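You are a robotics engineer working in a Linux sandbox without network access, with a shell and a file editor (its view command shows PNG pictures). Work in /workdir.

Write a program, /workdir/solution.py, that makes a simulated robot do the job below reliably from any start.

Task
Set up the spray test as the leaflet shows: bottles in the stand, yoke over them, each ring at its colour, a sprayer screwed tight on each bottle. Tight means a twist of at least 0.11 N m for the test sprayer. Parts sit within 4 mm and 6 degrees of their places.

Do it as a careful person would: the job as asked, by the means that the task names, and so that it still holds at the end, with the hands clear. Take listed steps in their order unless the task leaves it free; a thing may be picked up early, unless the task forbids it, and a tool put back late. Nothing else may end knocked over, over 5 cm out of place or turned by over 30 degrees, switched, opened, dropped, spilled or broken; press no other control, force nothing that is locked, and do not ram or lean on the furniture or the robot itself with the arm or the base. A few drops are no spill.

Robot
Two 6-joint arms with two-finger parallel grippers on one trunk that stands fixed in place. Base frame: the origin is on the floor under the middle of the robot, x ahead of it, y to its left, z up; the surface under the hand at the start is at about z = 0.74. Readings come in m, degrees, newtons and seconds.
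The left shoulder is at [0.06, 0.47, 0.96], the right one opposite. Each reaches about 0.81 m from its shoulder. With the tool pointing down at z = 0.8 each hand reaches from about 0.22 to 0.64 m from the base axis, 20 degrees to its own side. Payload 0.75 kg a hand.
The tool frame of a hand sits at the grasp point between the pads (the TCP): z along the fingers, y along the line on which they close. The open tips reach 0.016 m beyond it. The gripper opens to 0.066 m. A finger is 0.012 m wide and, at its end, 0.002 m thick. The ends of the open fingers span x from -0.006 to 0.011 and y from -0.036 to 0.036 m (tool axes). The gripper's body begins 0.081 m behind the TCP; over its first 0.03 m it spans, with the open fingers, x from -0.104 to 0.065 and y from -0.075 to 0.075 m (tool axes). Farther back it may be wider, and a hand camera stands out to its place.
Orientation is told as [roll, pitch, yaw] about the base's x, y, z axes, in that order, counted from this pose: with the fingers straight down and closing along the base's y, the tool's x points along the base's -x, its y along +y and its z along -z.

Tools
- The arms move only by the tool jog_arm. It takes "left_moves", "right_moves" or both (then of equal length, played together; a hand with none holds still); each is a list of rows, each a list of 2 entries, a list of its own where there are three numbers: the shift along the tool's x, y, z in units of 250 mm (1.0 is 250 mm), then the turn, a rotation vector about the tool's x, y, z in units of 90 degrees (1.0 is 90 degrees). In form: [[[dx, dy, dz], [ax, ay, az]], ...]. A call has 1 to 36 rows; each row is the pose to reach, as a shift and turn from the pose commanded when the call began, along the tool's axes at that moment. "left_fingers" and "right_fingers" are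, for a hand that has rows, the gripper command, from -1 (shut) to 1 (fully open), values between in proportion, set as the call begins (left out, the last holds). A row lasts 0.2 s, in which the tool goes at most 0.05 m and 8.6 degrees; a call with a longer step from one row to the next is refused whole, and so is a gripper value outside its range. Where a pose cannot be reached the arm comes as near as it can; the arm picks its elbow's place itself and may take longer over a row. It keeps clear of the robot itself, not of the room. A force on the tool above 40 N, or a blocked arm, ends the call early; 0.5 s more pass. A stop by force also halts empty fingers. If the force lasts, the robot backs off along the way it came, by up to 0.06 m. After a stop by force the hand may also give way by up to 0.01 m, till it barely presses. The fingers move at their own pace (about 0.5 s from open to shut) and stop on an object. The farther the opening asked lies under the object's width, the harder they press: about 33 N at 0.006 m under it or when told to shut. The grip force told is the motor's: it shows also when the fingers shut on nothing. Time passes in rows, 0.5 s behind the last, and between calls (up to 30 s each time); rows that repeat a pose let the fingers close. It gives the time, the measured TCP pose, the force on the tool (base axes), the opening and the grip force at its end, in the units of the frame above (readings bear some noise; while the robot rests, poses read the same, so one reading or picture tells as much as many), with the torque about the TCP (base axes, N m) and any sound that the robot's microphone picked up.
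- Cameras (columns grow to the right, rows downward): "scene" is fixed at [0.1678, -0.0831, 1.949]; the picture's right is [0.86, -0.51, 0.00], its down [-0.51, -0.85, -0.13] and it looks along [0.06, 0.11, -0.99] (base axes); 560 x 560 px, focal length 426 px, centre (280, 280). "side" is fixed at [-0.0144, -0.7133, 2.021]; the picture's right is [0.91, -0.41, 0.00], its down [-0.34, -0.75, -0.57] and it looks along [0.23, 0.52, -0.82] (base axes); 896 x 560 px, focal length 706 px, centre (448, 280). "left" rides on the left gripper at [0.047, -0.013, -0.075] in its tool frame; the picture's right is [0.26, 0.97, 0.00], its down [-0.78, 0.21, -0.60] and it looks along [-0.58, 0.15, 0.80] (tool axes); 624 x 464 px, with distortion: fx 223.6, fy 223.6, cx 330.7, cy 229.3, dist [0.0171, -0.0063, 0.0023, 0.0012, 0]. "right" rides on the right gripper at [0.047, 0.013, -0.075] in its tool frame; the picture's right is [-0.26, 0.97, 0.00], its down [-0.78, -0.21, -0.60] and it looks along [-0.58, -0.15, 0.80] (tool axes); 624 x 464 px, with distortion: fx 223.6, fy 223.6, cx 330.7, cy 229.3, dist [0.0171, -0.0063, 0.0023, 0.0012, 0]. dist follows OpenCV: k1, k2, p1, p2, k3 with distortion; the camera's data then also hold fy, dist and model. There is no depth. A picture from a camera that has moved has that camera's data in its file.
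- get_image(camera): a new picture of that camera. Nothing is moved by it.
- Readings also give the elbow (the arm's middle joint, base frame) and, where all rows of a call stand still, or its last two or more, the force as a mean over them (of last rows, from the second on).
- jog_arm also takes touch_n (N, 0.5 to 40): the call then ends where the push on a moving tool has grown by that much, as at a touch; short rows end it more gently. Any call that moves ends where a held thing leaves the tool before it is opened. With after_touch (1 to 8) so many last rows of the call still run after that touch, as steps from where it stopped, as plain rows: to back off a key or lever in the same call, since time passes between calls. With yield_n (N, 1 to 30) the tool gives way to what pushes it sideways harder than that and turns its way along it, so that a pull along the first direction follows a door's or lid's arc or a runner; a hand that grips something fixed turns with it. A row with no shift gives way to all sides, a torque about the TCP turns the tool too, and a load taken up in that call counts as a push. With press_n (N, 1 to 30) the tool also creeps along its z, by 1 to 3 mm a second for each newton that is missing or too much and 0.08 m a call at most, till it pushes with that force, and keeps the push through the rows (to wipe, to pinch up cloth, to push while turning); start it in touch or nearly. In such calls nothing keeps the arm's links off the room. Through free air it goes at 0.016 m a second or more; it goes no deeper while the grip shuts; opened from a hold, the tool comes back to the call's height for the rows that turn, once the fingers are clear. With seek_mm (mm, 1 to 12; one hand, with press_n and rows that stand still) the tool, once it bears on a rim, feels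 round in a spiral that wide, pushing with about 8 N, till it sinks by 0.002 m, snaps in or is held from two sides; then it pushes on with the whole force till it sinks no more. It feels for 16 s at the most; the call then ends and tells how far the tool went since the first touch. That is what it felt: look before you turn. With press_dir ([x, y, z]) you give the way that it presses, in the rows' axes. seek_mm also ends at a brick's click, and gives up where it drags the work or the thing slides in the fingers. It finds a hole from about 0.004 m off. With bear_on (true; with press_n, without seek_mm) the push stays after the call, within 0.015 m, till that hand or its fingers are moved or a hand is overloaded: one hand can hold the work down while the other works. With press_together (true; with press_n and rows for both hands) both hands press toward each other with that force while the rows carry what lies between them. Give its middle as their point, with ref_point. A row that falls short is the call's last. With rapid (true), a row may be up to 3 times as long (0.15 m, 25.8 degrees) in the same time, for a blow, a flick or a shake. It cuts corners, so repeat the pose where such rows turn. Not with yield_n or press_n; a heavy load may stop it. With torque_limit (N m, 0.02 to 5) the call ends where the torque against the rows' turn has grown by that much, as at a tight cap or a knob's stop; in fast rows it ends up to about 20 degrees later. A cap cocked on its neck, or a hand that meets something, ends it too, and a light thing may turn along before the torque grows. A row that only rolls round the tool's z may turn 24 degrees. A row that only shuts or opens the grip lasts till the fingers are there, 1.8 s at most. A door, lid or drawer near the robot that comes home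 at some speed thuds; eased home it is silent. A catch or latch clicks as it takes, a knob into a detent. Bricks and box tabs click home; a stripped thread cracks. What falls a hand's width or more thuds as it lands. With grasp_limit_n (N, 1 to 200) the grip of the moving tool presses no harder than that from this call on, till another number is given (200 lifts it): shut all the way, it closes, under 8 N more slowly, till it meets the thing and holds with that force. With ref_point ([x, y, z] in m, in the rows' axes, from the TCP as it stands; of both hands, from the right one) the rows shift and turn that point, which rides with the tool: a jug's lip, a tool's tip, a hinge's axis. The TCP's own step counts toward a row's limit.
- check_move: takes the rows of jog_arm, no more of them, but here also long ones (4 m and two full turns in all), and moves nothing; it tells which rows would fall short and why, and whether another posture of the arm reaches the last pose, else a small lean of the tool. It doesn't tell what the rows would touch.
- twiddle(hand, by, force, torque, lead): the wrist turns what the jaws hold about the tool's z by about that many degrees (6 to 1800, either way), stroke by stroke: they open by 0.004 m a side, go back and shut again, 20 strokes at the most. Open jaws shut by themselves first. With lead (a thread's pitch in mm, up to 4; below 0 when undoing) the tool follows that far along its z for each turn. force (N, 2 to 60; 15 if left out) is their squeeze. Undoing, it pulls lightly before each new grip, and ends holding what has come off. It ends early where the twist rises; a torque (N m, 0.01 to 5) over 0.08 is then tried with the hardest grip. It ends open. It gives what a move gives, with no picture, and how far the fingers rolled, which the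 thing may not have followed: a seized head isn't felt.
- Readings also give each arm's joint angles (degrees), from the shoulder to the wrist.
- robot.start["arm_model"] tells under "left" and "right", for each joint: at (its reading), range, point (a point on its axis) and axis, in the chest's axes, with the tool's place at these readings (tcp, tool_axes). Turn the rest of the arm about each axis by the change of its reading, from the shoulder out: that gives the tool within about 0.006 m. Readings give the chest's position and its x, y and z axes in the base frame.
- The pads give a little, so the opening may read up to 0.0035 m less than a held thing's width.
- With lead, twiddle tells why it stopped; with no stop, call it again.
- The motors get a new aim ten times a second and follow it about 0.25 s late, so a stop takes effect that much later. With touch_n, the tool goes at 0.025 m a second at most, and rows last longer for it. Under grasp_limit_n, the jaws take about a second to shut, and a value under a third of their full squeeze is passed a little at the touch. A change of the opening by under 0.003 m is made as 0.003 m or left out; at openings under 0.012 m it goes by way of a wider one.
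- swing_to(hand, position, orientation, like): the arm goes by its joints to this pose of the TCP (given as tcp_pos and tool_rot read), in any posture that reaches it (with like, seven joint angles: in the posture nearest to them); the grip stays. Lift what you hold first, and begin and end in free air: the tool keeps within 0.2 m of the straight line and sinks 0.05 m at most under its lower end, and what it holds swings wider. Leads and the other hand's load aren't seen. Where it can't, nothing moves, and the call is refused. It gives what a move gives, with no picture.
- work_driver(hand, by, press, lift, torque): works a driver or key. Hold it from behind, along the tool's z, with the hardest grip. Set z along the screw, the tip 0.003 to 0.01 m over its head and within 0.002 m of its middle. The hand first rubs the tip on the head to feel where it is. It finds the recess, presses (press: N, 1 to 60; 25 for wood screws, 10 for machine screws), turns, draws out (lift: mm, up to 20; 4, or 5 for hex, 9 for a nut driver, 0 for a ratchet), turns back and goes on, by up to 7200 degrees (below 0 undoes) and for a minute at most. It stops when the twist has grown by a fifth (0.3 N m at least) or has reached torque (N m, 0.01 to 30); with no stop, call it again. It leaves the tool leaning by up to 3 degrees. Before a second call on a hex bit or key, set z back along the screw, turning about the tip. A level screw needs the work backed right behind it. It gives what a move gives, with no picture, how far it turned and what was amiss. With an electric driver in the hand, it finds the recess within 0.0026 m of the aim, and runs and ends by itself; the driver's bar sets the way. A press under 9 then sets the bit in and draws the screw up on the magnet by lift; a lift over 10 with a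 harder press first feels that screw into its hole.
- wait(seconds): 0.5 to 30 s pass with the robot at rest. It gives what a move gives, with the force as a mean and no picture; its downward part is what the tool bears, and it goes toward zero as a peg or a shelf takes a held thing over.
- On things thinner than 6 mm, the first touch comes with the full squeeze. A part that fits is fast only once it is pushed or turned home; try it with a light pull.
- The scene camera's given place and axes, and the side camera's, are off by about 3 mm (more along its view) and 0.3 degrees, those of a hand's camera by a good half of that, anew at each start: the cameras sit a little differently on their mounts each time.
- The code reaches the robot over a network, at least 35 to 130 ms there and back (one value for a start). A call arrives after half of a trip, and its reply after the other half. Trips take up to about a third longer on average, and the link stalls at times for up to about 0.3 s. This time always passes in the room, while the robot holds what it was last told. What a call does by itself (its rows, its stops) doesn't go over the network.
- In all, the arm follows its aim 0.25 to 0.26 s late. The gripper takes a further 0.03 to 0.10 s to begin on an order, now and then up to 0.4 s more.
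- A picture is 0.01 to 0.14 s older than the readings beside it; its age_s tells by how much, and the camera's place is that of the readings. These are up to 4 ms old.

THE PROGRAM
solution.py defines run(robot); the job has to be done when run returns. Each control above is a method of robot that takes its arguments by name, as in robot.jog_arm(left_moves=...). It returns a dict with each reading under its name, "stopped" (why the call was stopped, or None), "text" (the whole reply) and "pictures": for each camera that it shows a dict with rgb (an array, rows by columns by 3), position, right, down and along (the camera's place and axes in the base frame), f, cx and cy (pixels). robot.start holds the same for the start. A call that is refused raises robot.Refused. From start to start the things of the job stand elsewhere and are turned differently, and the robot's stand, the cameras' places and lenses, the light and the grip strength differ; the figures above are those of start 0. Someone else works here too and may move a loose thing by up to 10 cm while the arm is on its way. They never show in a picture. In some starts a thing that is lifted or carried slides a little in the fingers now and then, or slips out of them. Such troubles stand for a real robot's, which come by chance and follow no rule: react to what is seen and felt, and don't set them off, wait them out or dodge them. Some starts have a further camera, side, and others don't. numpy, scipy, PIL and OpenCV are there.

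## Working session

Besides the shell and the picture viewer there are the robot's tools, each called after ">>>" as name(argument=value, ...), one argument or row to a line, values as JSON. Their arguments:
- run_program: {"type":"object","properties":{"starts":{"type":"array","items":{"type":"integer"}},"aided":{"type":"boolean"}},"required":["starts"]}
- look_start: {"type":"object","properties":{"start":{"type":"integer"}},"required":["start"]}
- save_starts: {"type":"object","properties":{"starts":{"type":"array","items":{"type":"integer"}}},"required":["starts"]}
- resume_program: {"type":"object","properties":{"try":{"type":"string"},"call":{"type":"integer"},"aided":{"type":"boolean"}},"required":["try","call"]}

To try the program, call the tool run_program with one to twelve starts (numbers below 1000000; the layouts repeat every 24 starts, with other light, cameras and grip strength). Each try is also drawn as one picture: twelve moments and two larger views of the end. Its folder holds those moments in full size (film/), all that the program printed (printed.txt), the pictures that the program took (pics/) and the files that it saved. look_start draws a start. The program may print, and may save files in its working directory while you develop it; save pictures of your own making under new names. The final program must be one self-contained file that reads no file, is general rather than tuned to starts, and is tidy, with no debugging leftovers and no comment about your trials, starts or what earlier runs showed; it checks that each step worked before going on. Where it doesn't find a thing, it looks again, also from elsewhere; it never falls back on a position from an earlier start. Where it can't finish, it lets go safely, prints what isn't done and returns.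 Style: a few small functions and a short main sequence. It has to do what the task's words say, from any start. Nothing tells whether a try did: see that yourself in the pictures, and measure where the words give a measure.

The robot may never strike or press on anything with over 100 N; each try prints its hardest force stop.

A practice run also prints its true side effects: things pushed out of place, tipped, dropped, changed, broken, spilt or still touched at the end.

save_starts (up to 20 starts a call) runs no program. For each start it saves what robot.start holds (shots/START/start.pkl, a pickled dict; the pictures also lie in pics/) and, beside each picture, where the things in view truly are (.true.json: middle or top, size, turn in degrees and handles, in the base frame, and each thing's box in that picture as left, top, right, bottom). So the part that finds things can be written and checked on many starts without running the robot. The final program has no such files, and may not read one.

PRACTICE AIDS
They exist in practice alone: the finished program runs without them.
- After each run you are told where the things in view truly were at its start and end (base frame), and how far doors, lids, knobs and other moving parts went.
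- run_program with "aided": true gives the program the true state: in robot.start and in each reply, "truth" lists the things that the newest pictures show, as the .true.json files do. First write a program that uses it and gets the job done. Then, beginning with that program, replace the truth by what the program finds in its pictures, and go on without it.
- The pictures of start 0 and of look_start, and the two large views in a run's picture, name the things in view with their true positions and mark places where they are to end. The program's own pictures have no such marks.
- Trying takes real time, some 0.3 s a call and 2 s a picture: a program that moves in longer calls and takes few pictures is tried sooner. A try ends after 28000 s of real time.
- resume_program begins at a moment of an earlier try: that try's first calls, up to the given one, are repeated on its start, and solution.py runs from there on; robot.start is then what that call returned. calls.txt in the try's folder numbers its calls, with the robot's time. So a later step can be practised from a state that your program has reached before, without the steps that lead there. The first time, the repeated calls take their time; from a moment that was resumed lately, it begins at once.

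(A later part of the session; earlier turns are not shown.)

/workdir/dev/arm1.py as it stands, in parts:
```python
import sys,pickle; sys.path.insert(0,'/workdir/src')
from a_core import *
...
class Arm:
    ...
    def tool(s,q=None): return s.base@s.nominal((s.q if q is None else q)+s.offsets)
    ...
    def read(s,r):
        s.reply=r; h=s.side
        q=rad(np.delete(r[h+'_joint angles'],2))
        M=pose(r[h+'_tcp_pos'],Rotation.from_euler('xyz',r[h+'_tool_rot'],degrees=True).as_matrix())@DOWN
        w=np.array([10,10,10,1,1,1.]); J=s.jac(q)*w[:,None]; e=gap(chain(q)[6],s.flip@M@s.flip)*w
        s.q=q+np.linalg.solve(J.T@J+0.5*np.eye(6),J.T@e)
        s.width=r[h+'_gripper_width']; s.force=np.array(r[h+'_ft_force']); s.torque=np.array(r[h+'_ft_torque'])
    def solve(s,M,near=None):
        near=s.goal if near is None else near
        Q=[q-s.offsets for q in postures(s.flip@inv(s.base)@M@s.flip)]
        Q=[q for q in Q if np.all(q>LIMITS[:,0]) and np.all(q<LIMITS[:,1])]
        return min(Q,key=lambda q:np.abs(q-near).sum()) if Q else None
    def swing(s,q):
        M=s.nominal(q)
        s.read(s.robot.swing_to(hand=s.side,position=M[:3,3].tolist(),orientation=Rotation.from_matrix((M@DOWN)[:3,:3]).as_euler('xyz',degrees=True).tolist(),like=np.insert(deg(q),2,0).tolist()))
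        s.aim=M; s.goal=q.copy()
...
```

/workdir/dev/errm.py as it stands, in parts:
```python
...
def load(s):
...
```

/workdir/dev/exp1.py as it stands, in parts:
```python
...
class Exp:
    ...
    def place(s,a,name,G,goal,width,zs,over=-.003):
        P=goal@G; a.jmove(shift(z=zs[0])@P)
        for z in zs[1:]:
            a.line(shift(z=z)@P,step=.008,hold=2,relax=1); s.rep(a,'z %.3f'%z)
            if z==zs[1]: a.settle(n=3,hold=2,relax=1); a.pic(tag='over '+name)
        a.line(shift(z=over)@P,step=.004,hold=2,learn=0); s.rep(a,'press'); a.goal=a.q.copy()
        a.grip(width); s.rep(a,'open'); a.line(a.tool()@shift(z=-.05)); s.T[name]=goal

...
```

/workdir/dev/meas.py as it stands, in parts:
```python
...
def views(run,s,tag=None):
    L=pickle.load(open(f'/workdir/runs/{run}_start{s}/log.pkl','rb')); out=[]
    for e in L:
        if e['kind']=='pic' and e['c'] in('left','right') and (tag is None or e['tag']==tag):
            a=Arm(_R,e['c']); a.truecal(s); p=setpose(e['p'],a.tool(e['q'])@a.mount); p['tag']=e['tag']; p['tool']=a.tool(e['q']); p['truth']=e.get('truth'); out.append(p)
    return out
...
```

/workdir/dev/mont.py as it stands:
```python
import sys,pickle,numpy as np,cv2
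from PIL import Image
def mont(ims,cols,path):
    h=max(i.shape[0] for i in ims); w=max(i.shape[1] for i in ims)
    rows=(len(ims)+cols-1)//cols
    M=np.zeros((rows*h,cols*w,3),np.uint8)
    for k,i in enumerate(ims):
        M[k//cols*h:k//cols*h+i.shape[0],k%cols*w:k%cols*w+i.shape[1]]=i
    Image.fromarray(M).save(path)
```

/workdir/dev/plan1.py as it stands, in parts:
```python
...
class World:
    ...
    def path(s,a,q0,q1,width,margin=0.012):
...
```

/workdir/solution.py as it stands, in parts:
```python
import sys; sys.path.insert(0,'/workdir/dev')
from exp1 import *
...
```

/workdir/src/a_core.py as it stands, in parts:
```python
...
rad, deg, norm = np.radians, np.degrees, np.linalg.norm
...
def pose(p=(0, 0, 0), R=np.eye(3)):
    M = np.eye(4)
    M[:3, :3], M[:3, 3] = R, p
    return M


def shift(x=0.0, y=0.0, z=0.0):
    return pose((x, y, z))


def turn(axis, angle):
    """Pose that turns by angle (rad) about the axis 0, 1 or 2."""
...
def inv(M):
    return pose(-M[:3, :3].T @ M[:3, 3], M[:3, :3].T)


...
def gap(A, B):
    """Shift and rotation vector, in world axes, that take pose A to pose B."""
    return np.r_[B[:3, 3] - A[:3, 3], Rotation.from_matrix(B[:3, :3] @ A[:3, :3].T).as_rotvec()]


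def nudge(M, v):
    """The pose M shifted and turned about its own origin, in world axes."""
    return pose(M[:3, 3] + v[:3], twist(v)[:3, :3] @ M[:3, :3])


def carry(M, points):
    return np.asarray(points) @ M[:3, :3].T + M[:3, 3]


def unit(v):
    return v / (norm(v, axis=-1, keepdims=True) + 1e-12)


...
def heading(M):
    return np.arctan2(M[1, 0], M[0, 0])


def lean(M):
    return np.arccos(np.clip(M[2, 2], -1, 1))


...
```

View /workdir/tmp/a.png

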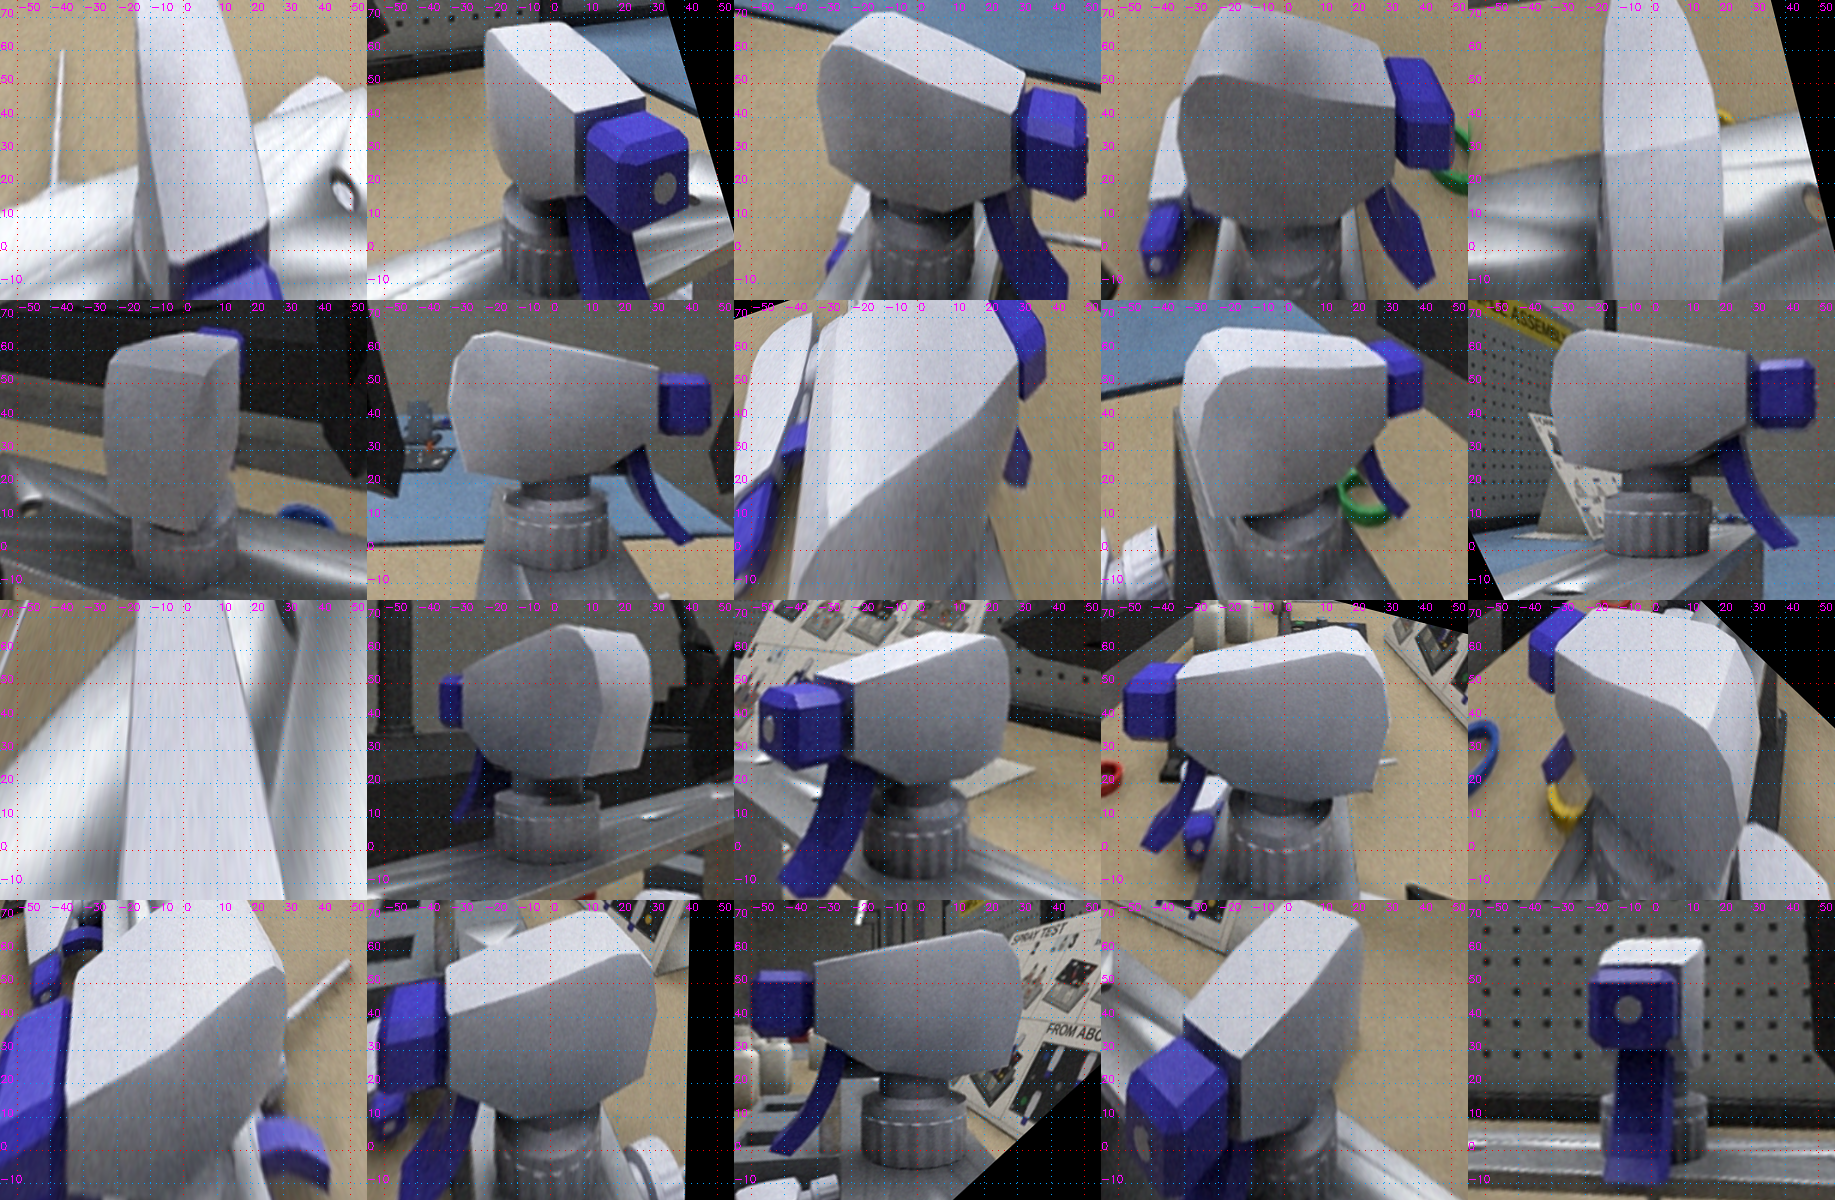

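```bash
cd /workdir; cat > src/b_shapes.py <<'EOF'
from a_core import *


# ---------------------------------------------------------------- shapes (written in mm)

def outline(a, b, r, z=0.0, n=6):
    """Rectangle of half sides a and b with corners of radius r at height z; a circle where a = b = r."""
    t = (np.arange(4)[:, None] + (np.arange(n) + 0.5) / n).ravel() * np.pi / 2
    r = r * (2 ** 0.5 if n == 1 else 2 / (1 + np.cos(np.pi / 4 / n)))
    inset = r * np.cos(np.pi / 4 / n) if n == 1 else r * (1 + np.cos(np.pi / 4 / n)) / 2
    return np.c_[np.sign(np.cos(t)) * (a - inset) + r * np.cos(t), np.sign(np.sin(t)) * (b - inset) + r * np.sin(t), z + 0 * t]


def lathe(*profile, at=(0, 0), n=6):
    return np.array([outline(r, r, r, z, n) for r, z in profile]) + [*at, 0]


def box(a, b, low, high, at=(0, 0)):
    return np.array([outline(a, b, 0, z, 1) for z in (low, high)]) + [*at, 0]


def bar(*sections):
    """Solid through rectangles, each given by (x, z) of two opposite sides and its half width."""
    return np.array([[(x0, -w, z0), (x0, w, z0), (x1, w, z1), (x1, -w, z1)] for x0, z0, x1, z1, w in sections], float)


def skin(rings):
    """Outward-facing triangles of the solid that runs through these outlines."""
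    a, b = rings[:-1], np.roll(rings, -1, 1)[:-1]
    c, d = np.roll(rings, -1, 1)[1:], rings[1:]
    faces = [np.stack(f, -2).reshape(-1, 3, 3) for f in ((a, b, c), (a, c, d))]
    if not np.allclose(rings[0], rings[-1]):
        faces += [np.stack(np.broadcast_arrays(r[0], r[1:-1], r[2:]), 1) for r in (rings[0][::-1], rings[-1])]
    faces = np.concatenate(faces)
    return faces if np.linalg.det(faces).sum() > 0 else faces[:, ::-1]


def normals(faces):
    return np.cross(faces[:, 1] - faces[:, 0], faces[:, 2] - faces[:, 0])


def spread_along(a, b, step):
    n = max(1, round(norm(b - a) / step))
    return a + (b - a) * ((np.arange(n) + 0.5) / n)[:, None]


def sprinkle(faces, step):
    """Evenly spread points on triangles, with their normals."""
    area = norm(normals(faces), axis=1) / 2
    n = int(6 * area.sum() / step ** 2) + 8
    rng = np.random.default_rng(0)
    k = rng.choice(len(faces), n, p=area / area.sum())
    points = np.einsum('nk,nkd->nd', rng.dirichlet([1, 1, 1], n), faces[k])
    keep = np.unique(np.floor(points / step + 0.5), axis=0, return_index=True)[1]
    return points[keep], unit(normals(faces))[k[keep]]


class Shape:
    """Coloured solids, with lines and coloured spots drawn on their upper faces."""

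    def __init__(self, solids, lines=(), spots=(), step=0.004):
        self.solids = [skin(rings / 1000) for rings, _ in solids]
        self.faces = np.concatenate(self.solids)
        rows = [row for faces in self.solids for row in self.folds(faces, 0.7 * step)]
        for line in [*lines, *(rim for rim, _ in spots)]:
            for a, b in zip(line / 1000, np.roll(line / 1000, -1, 0)):
                rows += [(p, unit(b - a), Z, Z, X) for p in spread_along(a, b, 0.7 * step)]
        self.edges = np.random.default_rng(0).permutation(np.array(rows))
        patches = [sprinkle(faces, step) for faces in self.solids]
        self.points, self.normals = (np.concatenate(a) for a in zip(*patches))
        self.colours = np.concatenate([[colour] * len(p) for (_, colour), (p, _) in zip(solids, patches)]).astype('U8')
        for rim, colour in spots:
            middle = rim.mean(0) / 1000
            distance = norm(self.points - middle, axis=1)
            self.colours[distance < norm(rim[0] / 1000 - middle)] = colour
        self.middle = (self.faces.min((0, 1)) + self.faces.max((0, 1))) / 2
        self.radius = norm(self.faces - self.middle, axis=2).max()

    @staticmethod
    def folds(faces, step):
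        """Points on the edges: place, direction, both faces' normals, and X where the edge is sharp."""
        sides = {}
        for face, normal in zip(faces.round(7), unit(normals(faces))):
            for a, b in zip(face, np.roll(face, 1, 0)):
                sides.setdefault(frozenset((tuple(a), tuple(b))), []).append(normal)
        for ends, pair in sides.items():
            if len(ends) == len(pair) == 2 and pair[0] @ pair[1] < 0.997:
                a, b = np.array(sorted(ends))
                for p in spread_along(a, b, step):
                    yield p, unit(b - a), *pair, X * (pair[0] @ pair[1] < 0.6)


TABLE = 0.74
LANES = {'blue': (54, 54), 'red': (54, -54), 'green': (-54, 54), 'yellow': (-54, -54)}

STAND = Shape([(box(86, 112, 8, 30), 'grey'), (box(86, 130, 0, 8), 'dark')]
              + [(lathe((9, 30), (9, 92), (r, 92), (r, 106), at=(0, y), n=3), '') for r, y in ((4, 101), (6, -101))],
              [outline(24.5, 24.5, 0, 30, 1) + [x, y, 0] for x, y in LANES.values()])
RACK = Shape([(box(20, 112, 108, 112, (30, -305)), ''), (box(24, 130, 0, 8, (30, -305)), 'dark')]
             + [(box(20, 2, 8, 108, (30, y)), '') for y in (-195, -415)])
BOTTLE = Shape([(np.array([outline(22, 22, 5, 0), outline(22, 22, 5, 70), *lathe((13.5, 80), (13.5, 110), (12.25, 112), (12.25, 114))]), 'pale')],
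               [outline(10.25, 10.25, 10.25, 114)])
YOKE = Shape([(box(82, 112, 0, 6), 'dark'), (lathe((6, 6), (6, 18), (10, 18), (10, 37), (7, 40), n=4), '')],
             [outline(r, r, r, 6) + [0, y, 0] for r, y in ((5.25, 101), (7, -101))],
             [(outline(15, 15, 15, 6) + [x, y, 0], '') for x, y in LANES.values()]
             + [(outline(10, 10, 10, 6) + [x, np.sign(y) * 94, 0], colour) for colour, (x, y) in LANES.items()])
RINGS = {colour: Shape([(lathe((18.5, 0), (18.5, 10), (14.75, 10), (14.75, 0), (18.5, 0)), colour)], step=0.003) for colour in LANES}
SPRAYER = Shape([(bar((-31, 42, -31, 46, 10), (-26, 24, -26, 60, 12.5), (-17, 22, -17, 64, 13.7), (-8, 22, -8, 62.3, 14), (8, 22, 8, 59, 13.5),
                      (20, 27.7, 20, 56.6, 12.3), (31, 33, 31, 54.5, 10.5)), 'white'),
                 (lathe((16, 0), (16, 16), (10, 16), (10, 22)), 'white'),
                 (lathe((2.25, -95), (2.25, 0), n=2), 'white'),
                 (np.array([outline(9, 9, 3, x, 2) for x in (31, 45)])[..., ::-1] + [0, 0, 44], 'purple'),
                 (bar((22, 29, 27, 31, 7), (26, 17, 30, 19, 7), (31, 8, 35, 11, 7), (38, 1, 41, 4, 7)), 'purple')], step=0.003)
FINGER = Shape([(np.array([[(x0, y0, z), (x1, y0, z), (x1, y1, z), (x0, y1, z)] for z, x0, x1, y0, y1 in (
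    (16, -5, 10, -1, 4), (0, -9, 12, 0, 10), (-25, -19, 19, 2, 23), (-58, -31, 31, 4, 31), (-77, -32, 32, 4, 31))], float), '')])
EOF
cat > src/c_vision.py <<'EOF'
from b_shapes import *


# ---------------------------------------------------------------- pictures

class Thing:
    def __init__(self, name, shape, place=None):
        self.name, self.shape, self.pose = name, shape, place

    def faces(self):
        return carry(self.pose, self.shape.faces)

    def points(self):
        return carry(self.pose, self.shape.points)


def cast(faces, points):
    """For points in a camera's frame, the share of the way to each at which the first face is met."""
    faces = faces[np.linalg.det(faces) < -1e-16]
    if not len(faces):
        return np.full(len(points), np.inf)
    a, b, c = (points.astype(np.float32) @ rows.T for rows in np.linalg.inv(faces).transpose(2, 0, 1).astype(np.float32))
    return 1 / np.where(np.minimum(np.minimum(a, b), c) >= 0, a + b + c, 0).max(1).clip(1e-9)


class View:
    """A picture, the place it was taken from, and the parts of the robot that stand in it."""

    def __init__(self, picture, place=None, screens=()):
        self.rgb = picture['rgb']
        self.f, self.centre = picture['f'], np.array([picture['cx'], picture['cy']]) - 0.5
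        self.lens = np.array(picture.get('dist', np.zeros(5)), float)
        self.size = np.array(self.rgb.shape[1::-1])
        axes = Rotation.from_matrix(np.transpose([picture[k] for k in ('right', 'down', 'along')])).as_matrix()
        self.pose = pose(picture['position'], axes) if place is None else place
        self.screens = list(screens)
        lab = cv2.cvtColor(cv2.GaussianBlur(self.rgb.astype(np.float32) / 255, (0, 0), 0.7), cv2.COLOR_RGB2Lab) * np.float32([1, 1.5, 1.5])
        gx, gy = (cv2.Scharr(lab, -1, *d, scale=1 / 32) for d in ((1, 0), (0, 1)))
        self.tensor = np.dstack([(gx * gx).sum(2), (gx * gy).sum(2), (gy * gy).sum(2)])

    def local(self, points):
        return carry(inv(self.pose), points)

    def pixels(self, local):
        """Pixel of each point given in the camera's frame; far outside the picture where it is not ahead."""
        k1, k2, p1, p2, _ = self.lens
        z = np.maximum(local[..., 2], 1e-3)
        x, y = local[..., 0] / z, local[..., 1] / z
        r = x * x + y * y
        k = np.where(r < 4, 1 + k1 * r + k2 * r * r, 9)
        return np.stack([x * k + 2 * p1 * x * y + p2 * (r + 2 * x * x), y * k + p1 * (r + 2 * y * y) + 2 * p2 * x * y], -1) * self.f + self.centre

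    def inside(self, pixels, border=3):
        return np.all((pixels > border) & (pixels < self.size - 1 - border), -1)

    def hidden(self, points, things, slack=0.0015):
        """Which points lie behind one of these things or a part of the robot."""
        local = self.local(points)
        distance = norm(local, axis=1)
        hidden = np.zeros(len(points), bool)
        for thing in [*self.screens, *things]:
            M = inv(self.pose) @ thing.pose
            middle = carry(M, thing.shape.middle)
            near = ~hidden & (norm(np.cross(local, middle), axis=1) < thing.shape.radius * distance) & (norm(middle) - thing.shape.radius < distance)
            if near.any():
                hidden[near] = cast(carry(M, thing.shape.faces), local[near]) < 1 - slack / distance[near]
        return hidden

    def edges(self, thing, others, most=350):
        """Points and directions of the thing's edges that can be seen from here, in its own frame."""
        p, along, first, second, sharp = thing.shape.edges.transpose(1, 0, 2)
        sight = carry(inv(thing.pose), self.pose[:3, 3]) - p
        first, second = (first * sight).sum(1) > 0, (second * sight).sum(1) > 0
        use = (first != second) | (first & (sharp[:, 0] > 0))
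        use &= self.inside(self.pixels(self.local(carry(thing.pose, p)))) & (norm(np.cross(unit(sight), along), axis=1) > 0.25)
        k = np.flatnonzero(use)[:2 * most]
        k = k[~self.hidden(carry(thing.pose, p[k]), [thing, *others])][:most]
        return p[k], along[k]

    def across(self, place, points, along):
        """Pixels of edge points, the direction across each edge, and how a shift in the room moves it that way."""
        local = self.local(carry(place, points))
        pixels = self.pixels(local)
        d = unit(self.pixels(self.local(carry(place, points + 1e-4 * along))) - pixels)
        n = np.c_[-d[:, 1], d[:, 0]]
        z = local[:, 2:].clip(1e-3)
        return pixels, n, (np.c_[n, -(n * local[:, :2] / z).sum(1)] * self.f / z) @ self.pose[:3, :3].T

    def contrast(self, pixels, n):
        """Strength of the edges that lie across the directions n; pixels has one row for each direction."""
        xx, xy, yy = cv2.remap(self.tensor, pixels.astype(np.float32), None, cv2.INTER_CUBIC).transpose(2, 0, 1)
        square = (xx * n[:, :1] ** 2 + 2 * xy * n[:, :1] * n[:, 1:] + yy * n[:, 1:] ** 2).clip(0)
        return np.sqrt(square), np.sqrt((xx + yy - square).clip(0))

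    def match(self, pixels, n, reach):
        """How far along n the likeliest edge of the picture lies from each pixel, and how clear it is (0 to 1)."""
        s = np.arange(-np.ceil(2.5 * reach + 1), np.ceil(2.5 * reach + 1) + 0.1, 0.5)
        g, askew = self.contrast(pixels[:, None] + s[:, None] * n[:, None], n)
        clear = (g - askew - 0.3).clip(0)
        clear = (clear / (clear + 1.5))[:, 1:-1] * (g[:, 1:-1] >= np.maximum(g[:, :-2], g[:, 2:]))
        k = (clear * np.exp(-0.5 * (s[1:-1] / reach) ** 2)).argmax(1)
        i = np.arange(len(k))
        a, b, c = g[i, k], g[i, k + 1], g[i, k + 2]
        return s[k + 1] + 0.25 * (a - c) / np.minimum(a - 2 * b + c, -1e-6) * (clear[i, k] > 0), clear[i, k]

    def pull(self, place, edges, reach):
        """Rows that tell how a thing's pose would have to change to fit the picture: Jacobian, misses and weights."""
        pixels, n, lever = self.across(place, *edges)
        miss, clear = self.match(pixels, n, reach)
        return np.c_[lever, np.cross(edges[0] @ place[:3, :3].T, lever)], miss, clear


def robust_step(J, miss, weight, scale, prior, offset):
    """Least-squares step that pays little heed to misses far beyond scale; prior is the information on offset + step."""
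    step = np.zeros(J.shape[1])
    for _ in range(4):
        w = weight / (1 + ((miss - J @ step) / scale) ** 2) ** 2
        H = J.T * w @ J + prior
        step = np.linalg.solve(H, J.T @ (w * miss) - prior @ offset)
    return step, H


def belief(spread, axes=np.eye(3)):
    """Information matrix for spreads in mm along and in degrees about the given axes."""
    B = np.kron(np.eye(2), axes) / np.r_[np.array(spread[:3]) / 1000, rad(spread[3:])]
    return B @ B.T


FREE = belief([30, 30, 30, 30, 30, 30])


def fit(thing, views, others, prior=FREE, centre=None, reaches=(4, 3, 2, 1.5, 1, 1)):
    """Moves the thing till its edges lie on those in the views. Gives the share of them that found one, and their number."""
    centre = thing.pose if centre is None else centre
    for k, reach in enumerate(reaches):
        if k % 2 == 0:
            seen = [(view, edges) for view in views for edges in [view.edges(thing, others)] if len(edges[0]) > 8]
        if not seen:
            return 0.0, 0
        J, miss, clear = (np.concatenate(a) for a in zip(*(view.pull(thing.pose, edges, reach) for view, edges in seen)))
        step, _ = robust_step(J, miss, clear / 4, reach, prior, gap(centre, thing.pose))
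        thing.pose = nudge(thing.pose, step)
    return np.mean((clear > 0.2) & (np.abs(miss - J @ step) < 0.9)), len(miss)
EOF
cat > dev/viz.py <<'EOF'
import sys,pickle; sys.path[:0]=['/workdir/src','/workdir/dev']
from c_vision import *
from mont import mont
np.set_printoptions(precision=2,suppress=True,linewidth=170)
def fingers(tool,width): return [Thing('finger',FINGER,tool@shift(y=s*width/2)@np.diag([1,s,1,1.])) for s in(1,-1)]
def old_views(run,s,tag=None):
    import meas
    out=[]
    L=[e for e in pickle.load(open(f'/workdir/runs/{run}_start{s}/log.pkl','rb')) if e['kind']=='pic' and e['c'] in('left','right') and (tag is None or e['tag']==tag)]
    for p,e in zip(meas.views(run,s,tag),L):
        v=View(p); v.screens=fingers(p['tool'],e['r'][e['c']+'_gripper_width']); v.tag=p['tag']; v.tool=p['tool']; v.truth=p['truth']; out.append(v)
    return out
def overlay(v,things,others=(),zoom=3,crop=None,size=400):
    P=[]
    for t in things:
        e=v.edges(t,[o for o in [*things,*others] if o is not t],2000)
        if len(e[0]):
            px,n,_=v.across(t.pose,*e); m,c=v.match(px,n,1); P+=[(p,(c_>.2)&(abs(m_)<.9)) for p,m_,c_ in zip(px,m,c)]
    if crop is None and P:
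        A=np.array([p for p,_ in P]); c=(A.min(0)+A.max(0))/2; h=(A.max(0)-A.min(0)).max()/2+8; zoom=size/(2*h); o=c-h; sz=(size,size)
    else: o=np.zeros(2); zoom=zoom if crop else 1; sz=tuple(int(x*zoom) for x in v.size)
    im=cv2.warpAffine(v.rgb,np.array([[zoom,0,-o[0]*zoom],[0,zoom,-o[1]*zoom]]),sz,flags=cv2.INTER_CUBIC)
    for p,ok in P: cv2.circle(im,tuple(((p-o)*zoom*16).astype(int)),14,(0,255,0) if ok else (255,0,0),-1,cv2.LINE_AA,4)
    return im
EOF
python - <<'EOF'
import sys,time; sys.path.insert(0,'/workdir/dev')
t=time.time()
from viz import *
print(time.time()-t,[(len(s.faces),len(s.edges),len(s.points)) for s in(STAND,RACK,BOTTLE,YOKE,SPRAYER,RINGS['red'])])
V=old_views('011',57,'spr')
s=Thing('s',SPRAYER,shift(.4207,-.303,.852)@turn(2,np.pi)); rack=Thing('r',RACK,shift(.3907,.03,.74))
t=time.time(); print(fit(s,V,[rack]),time.time()-t); print(s.pose[:3,3]*1000,deg(heading(s.pose)),deg(lean(s.pose)))
mont([overlay(V[i],[s],[rack],size=450) for i in(1,3,5,6,9,10,13,17)],4,'/workdir/tmp/a.png')
EOF
```

```text
0.45859336853027344 [(208, 2304, 14351), (48, 1240, 4458), (284, 1344, 1186), (168, 1092, 6535), (324, 1375, 1939), (192, 432, 333)]
(np.float64(0.4569468267581475), 5830) 0.13529205322265625
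[ 420.01 -303.42  852.13] 179.85137545324508 0.017892768443356112
```

View /workdir/tmp/a.png

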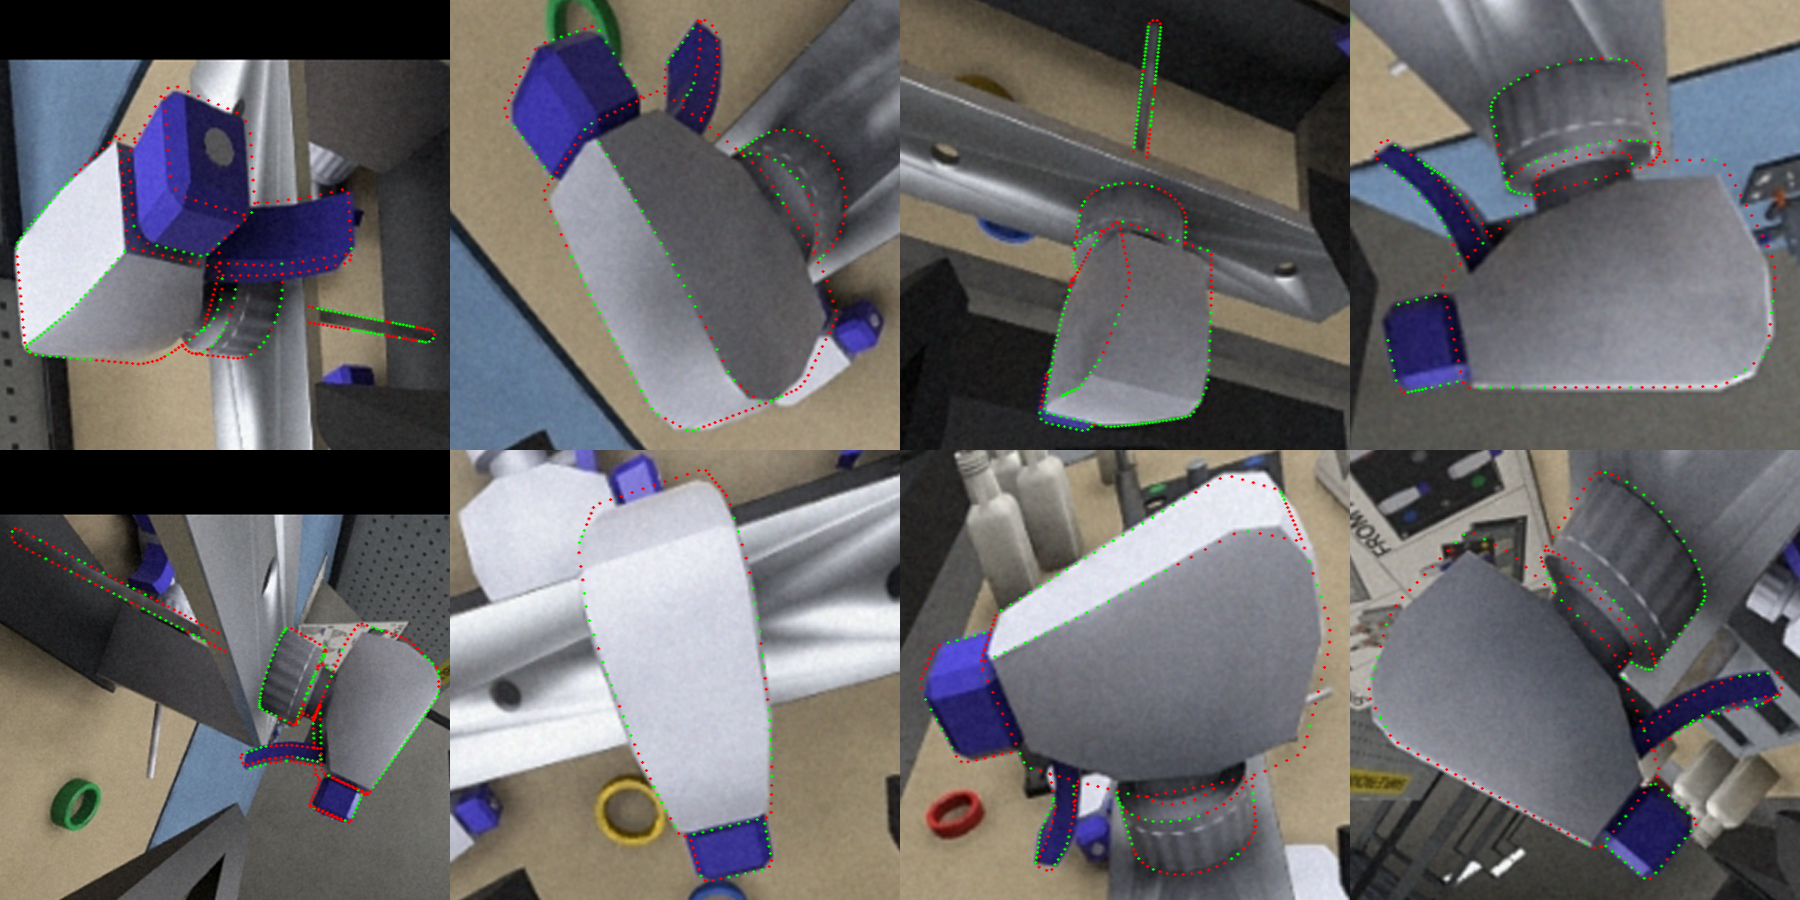

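```bash
cd /workdir; cat > dev/shapefit.py <<'EOF'
from viz import *
from scipy.spatial import cKDTree
def shapefit(build,P,groups,sig=2.0,vsig=(.5,.15),gprior=None,reaches=(4,3,3,2,2,1.5,1.5,1,1),step=.003):
    """build(P)->(solids,lines,spots); groups: [(views,thing,others)]"""
    keys=list(P); P0=dict(P); P=dict(P); nv=sum(len(g[0]) for g in groups); n=len(keys)+6*len(groups)+6*nv
    def verts(P):
        so,li,sp=build(P); return np.concatenate([r.reshape(-1,3) for r,_ in so]+list(li)+[r for r,_ in sp])/1000
    V0=[v.pose.copy() for g in groups for v in g[0]]; G0=[g[1].pose.copy() for g in groups]
    for reach in reaches:
        sh=Shape(*build(P),step=step); W=verts(P); dW=np.array([verts({**P,k:P[k]+.01})-W for k in keys])/.01
        H=np.zeros((n,n)); b=np.zeros(n); o=len(keys)+6*len(groups); iv=0; good=[]
        for ig,(views,t,others) in enumerate(groups):
            t.shape=sh
            for v in views:
                e=v.edges(t,others,600); idx=np.r_[np.arange(len(keys)),len(keys)+6*ig+np.arange(6),o+6*iv+np.arange(6)]
                if len(e[0])>8:
                    d=W[None]-e[0][:,None]; s=(d*e[1][:,None]).sum(2); off=norm(d-s[...,None]*e[1][:,None],axis=2)>2e-6
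                    i=np.where(off|(s<0),9,s).argmin(1); j=np.where(off|(s>0),9,-s).argmin(1); r=np.arange(len(i)); w=(s[r,i]/(s[r,i]-s[r,j]+1e-12))[None,:,None]
                    dP=(dW[:,i]*(1-w)+dW[:,j]*w)@t.pose[:3,:3].T
                    J,m,c=v.pull(t.pose,e,reach); X_=carry(t.pose,e[0])
                    A=np.c_[np.einsum('knd,nd->nk',dP,J[:,:3]),J,-J[:,:3],-np.cross(X_-v.pose[:3,3],J[:,:3])]
                    wt=c/4/(1+(m/reach)**2)**2; H[np.ix_(idx,idx)]+=A.T*wt@A; b[idx]+=A.T@(wt*m); good+=list((c>.2)&(abs(m)<.9))
                k=o+6*iv; B=belief([vsig[0]]*3+[vsig[1]]*3); H[k:k+6,k:k+6]+=B; b[k:k+6]-=B@gap(V0[iv],v.pose); iv+=1
            k=len(keys)+6*ig; B=gprior if gprior is not None else FREE; H[k:k+6,k:k+6]+=B; b[k:k+6]-=B@gap(G0[ig],t.pose)
        for k,key in enumerate(keys): H[k,k]+=1/sig**2; b[k]-=(P[key]-P0[key])/sig**2
        x=np.linalg.solve(H,b)*1.2; iv=0
        for k,key in enumerate(keys): P[key]+=x[k]
        for ig,(views,t,others) in enumerate(groups):
            t.pose=nudge(t.pose,x[len(keys)+6*ig:][:6])
            for v in views: v.pose=nudge(v.pose,x[o+6*iv:][:6]); iv+=1
    sd=np.sqrt(np.diag(np.linalg.inv(H)))
    print('good %.2f'%np.mean(good),' '.join('%s=%.2f%s'%(k,P[k],'?' if s>.4 else '') for k,s in zip(keys,sd)))
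    D=np.array([gap(a,v.pose) for a,v in zip(V0,[v for g in groups for v in g[0]])]); print('view corr mm',D[:,:3].std(0)*1e3,'deg',deg(D[:,3:].std(0)))
    for g in groups: print('  ',g[1].pose[:3,3]*1000,'%.2f %.2f'%(deg(heading(g[1].pose)),deg(lean(g[1].pose))))
    return P
EOF
cat > dev/sf_spr.py <<'EOF'
from shapefit import *
V=old_views('011',57,'spr')+old_views('011',57,'rack')
s=Thing('s',SPRAYER,shift(.420,-.3034,.852)@turn(2,np.pi)); rack=Thing('r',RACK,shift(.3907,.03,.74))
P=dict(x0=-31,z0=44,w0=10,x1=-27,t1=59,w1=11.5,x15=-24,b15=25,w15=12.5,x2=-18,t2=64,b2=24,w2=13.3,w3=14,b3=24,t3=62,x4=10,b4=24,t4=58.5,w4=13.3,w5=12,b5=28,t5=56.4,x6=31,b6=33,t6=54.5,w6=10.5,
 cr=16,cz=13,cr2=14,cz2=16,sr=10,tr=2.25,tz=-95,nx0=31,nx1=45,nw=9,nz=44,nc=3,nc1=1.5,
 a0=22,a1=27,a2=26,a3=30,a4=31,a5=35,a6=38,az6=1,a7=41,az7=4,aw=7)
def build(P):
    p=type('p',(),P); I=np.interp
    xs=[p.x0,p.x1,p.x15,p.x2,-6,p.x4,21,p.x6]
    bot=[p.z0-.3,I(p.x1,[p.x0,p.x15],[p.z0,p.b15]),p.b15,p.b2,p.b3,p.b4,p.b5,p.b6]
    top=[p.z0+.3,p.t1,I(p.x15,[p.x1,p.x2],[p.t1,p.t2]),p.t2,p.t3,p.t4,p.t5,p.t6]
    w=[p.w0,p.w1,p.w15,p.w2,p.w3,p.w4,p.w5,p.w6]
    oc=lambda h,c,x:np.array([(x,a*u,p.nz+b*v) for a,b in((1,1),(-1,1),(-1,-1),(1,-1)) for u,v in(((h,h-c),(h-c,h)) if a*b>0 else((h-c,h),(h,h-c)))])
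    return ([(bar(*[(x,b,x,t,w_) for x,b,t,w_ in zip(xs,bot,top,w)]),'white'),
      (lathe((p.cr,0),(p.cr,p.cz),(p.cr2,p.cz2),(p.sr,p.cz2),(p.sr,24)),'white'),(lathe((p.tr,p.tz),(p.tr,0),n=2),'white'),
      (np.array([oc(p.nw,p.nc,p.nx0),oc(p.nw,p.nc,p.nx1)]),'purple'),
      (bar((p.a0,29,p.a1,31,p.aw),(p.a2,17,p.a3,19,p.aw),(p.a4,8,p.a5,11,p.aw),(p.a6,p.az6,p.a7,p.az7,p.aw)),'purple')],[],[])
del P['nc1']
P=shapefit(build,P,[(V,s,[rack])],gprior=belief([2,2,.2,.1,.1,2]),reaches=(5,4,4,3,3,2,2,1.5,1.5,1,1,1))
mont([overlay(V[i],[s],[rack],size=450) for i in(1,3,5,6,11,10,13,17)],4,'/workdir/tmp/a.png')
EOF
time python dev/sf_spr.py
```

```text
good 0.67 x0=-30.64 z0=43.96? w0=10.38 x1=-27.21 t1=60.46? w1=12.02 x15=-23.83 b15=25.33 w15=12.74 x2=-18.41? t2=64.61 b2=25.83? w2=13.65 w3=13.66 b3=24.29 t3=61.97 x4=9.78? b4=25.78 t4=58.61 w4=13.49 w5=11.70 b5=31.42 t5=56.15 x6=29.00 b6=33.75? t6=54.70 w6=10.32 cr=15.63 cz=12.95? cr2=15.55 cz2=15.82 sr=9.18 tr=1.98 tz=-94.67? nx0=31.50 nx1=43.57 nw=9.13 nz=43.80 nc=2.40 a0=19.72 a1=25.42 a2=23.89 a3=29.03 a4=29.79 a5=33.31 a6=34.95? az6=2.76 a7=40.89 az7=3.66 aw=7.31
view corr mm [0.12 0.13 0.13] deg [0.03 0.03 0.03]
   [ 419.48 -303.39  852.06] 179.83 0.01
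real	0m3.599s
user	0m5.667s
sys	0m0.080s
```

View /workdir/tmp/a.png

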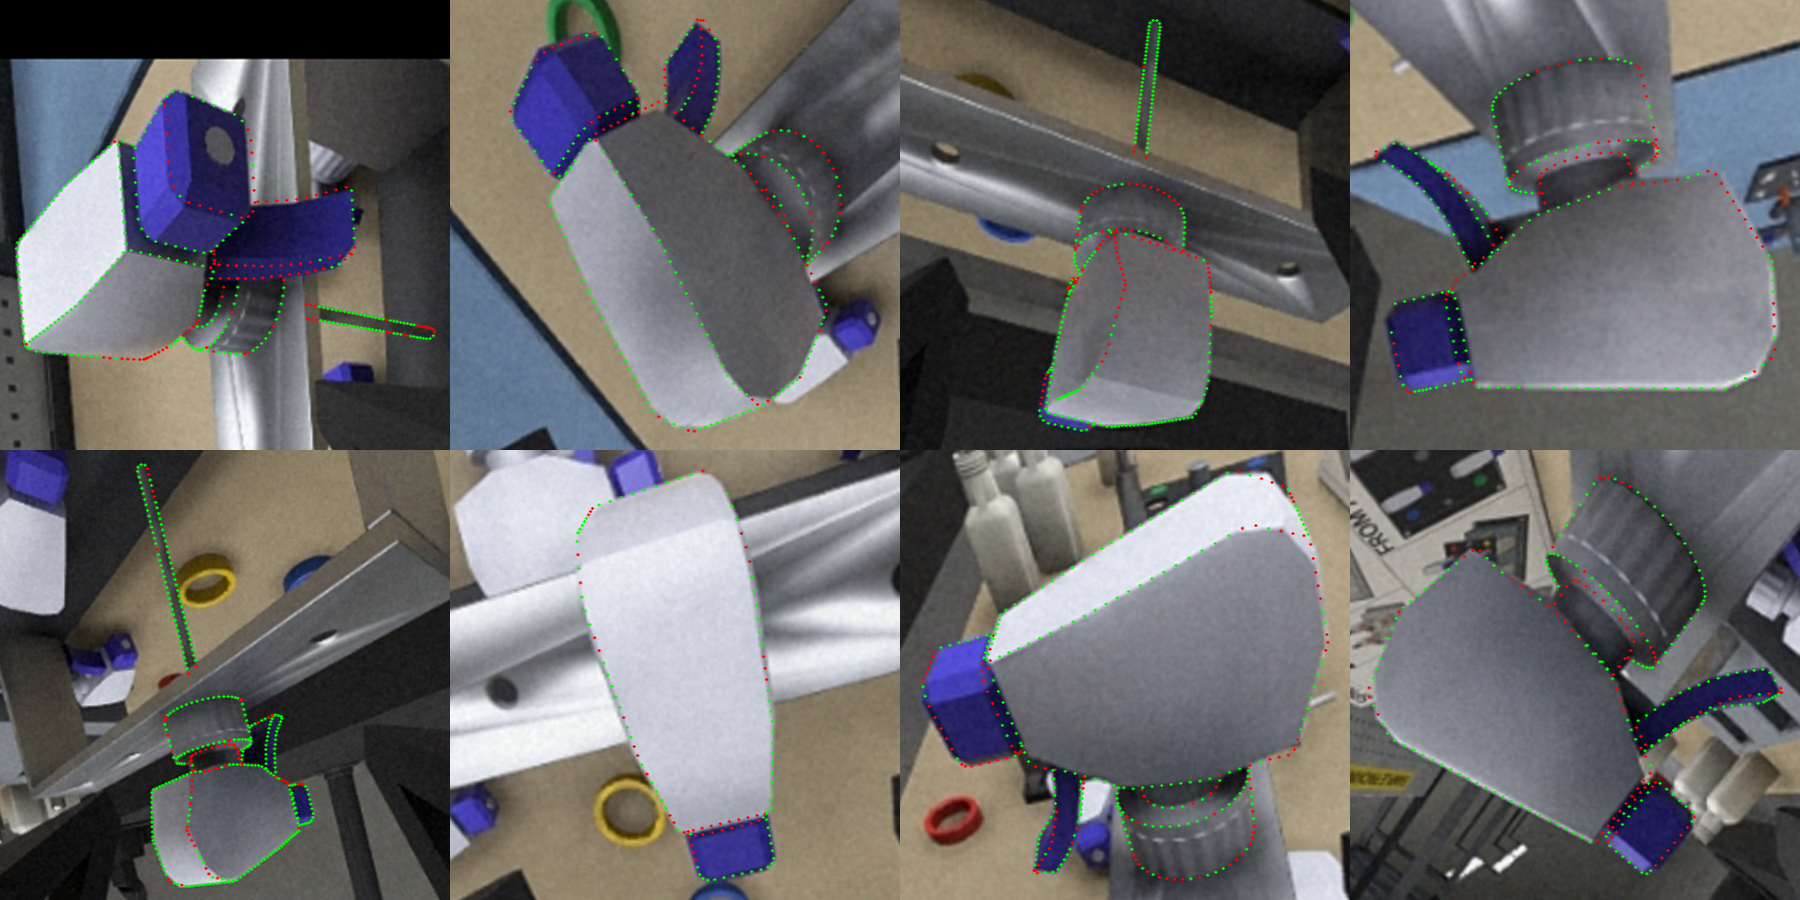

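```bash
cd /workdir; python - <<'EOF'
s=open('src/b_shapes.py').read()
i=s.index('SPRAYER = '); j=s.index('FINGER = ')
s=s[:i]+'''SPRAYER = Shape([(bar(*((x, low, x, high, w) for x, low, high, w in (
    (-30.6, 43.7, 44.3, 10.4), (-27.2, 34.7, 60.4, 12), (-23.8, 25.4, 62, 12.7), (-18.4, 25.2, 64.6, 13.6), (-6, 24.4, 62, 13.8),
    (9.8, 25.6, 58.6, 13.5), (21, 31.3, 56.2, 11.7), (29, 34, 54.7, 10.3)))), 'white'),
    (lathe((15.7, 0), (15.7, 15.8), (9.2, 15.8), (9.2, 24.5)), 'white'),
    (lathe((2, -95), (2, 0), n=2), 'white'),
    (np.array([outline(9.1, 9.1, 4.1, x, 2) for x in (31, 44)])[..., ::-1] + [0, 0, 43.8], 'purple'),
    (bar((19.7, 29, 25.4, 31, 7.3), (23.9, 17, 29, 19, 7.3), (29.8, 8, 33.3, 11, 7.3), (35.5, 2.3, 40.6, 3.7, 7.3)), 'purple')], step=0.003)
'''+s[j:]
s=s.replace('''    t = (np.arange(4)[:, None] + (np.arange(n) + 0.5) / n).ravel() * np.pi / 2
    r = r * (2 ** 0.5 if n == 1 else 2 / (1 + np.cos(np.pi / 4 / n)))
    inset = r * np.cos(np.pi / 4 / n) if n == 1 else r * (1 + np.cos(np.pi / 4 / n)) / 2
    return np.c_[np.sign(np.cos(t)) * (a - inset) + r * np.cos(t), np.sign(np.sin(t)) * (b - inset) + r * np.sin(t), z + 0 * t]
''','''    t = (np.arange(4 * n) + 0.5) * np.pi / 2 / n
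    corners = np.c_[np.cos(t), np.sin(t)]
    return np.c_[np.sign(corners) * [a - r, b - r] + corners * r * 2 / (1 + np.cos(t[0])), z + 0 * t]
''')
open('src/b_shapes.py','w').write(s)
EOF
python - <<'EOF'
import sys; sys.path.insert(0,'/workdir/dev')
from viz import *
V=old_views('006',9); print(len(V))
st=Thing('s',STAND,shift(.3907,.03,.74)); rack=Thing('r',RACK,shift(.3907,.03,.74))
d=[norm(v.pose[:3,3]-[.39,.03,.77]) for v in V]; n=[len(v.edges(st,[],2000)[0]) for v in V]
k=np.argsort(n)[::-1][:12:3]; print(k,[d[i] for i in k])
W=old_views('011',57,'rack')+old_views('011',57,'spr')
mont([overlay(V[i],[st],[rack],size=600) for i in k]+[overlay(W[i],[rack,st],[],size=600) for i in (1,6)],3,'/workdir/tmp/a.png')
EOF
```

```text
Traceback (most recent call last):
  File "<stdin>", line 3, in <module>
  File "/workdir/dev/viz.py", line 10, in old_views
    for p,e in zip(meas.views(run,s,tag),L):
                   ~~~~~~~~~~^^^^^^^^^^^
  File "/workdir/dev/meas.py", line 9, in views
    a=Arm(_R,e['c']); a.truecal(s); p=setpose(e['p'],a.tool(e['q'])@a.mount); p['tag']=e['tag']; p['tool']=a.tool(e['q']); p['truth']=e.get('truth'); out.append(p)
                                                            ~^^^^^
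KeyError: 'q'
```

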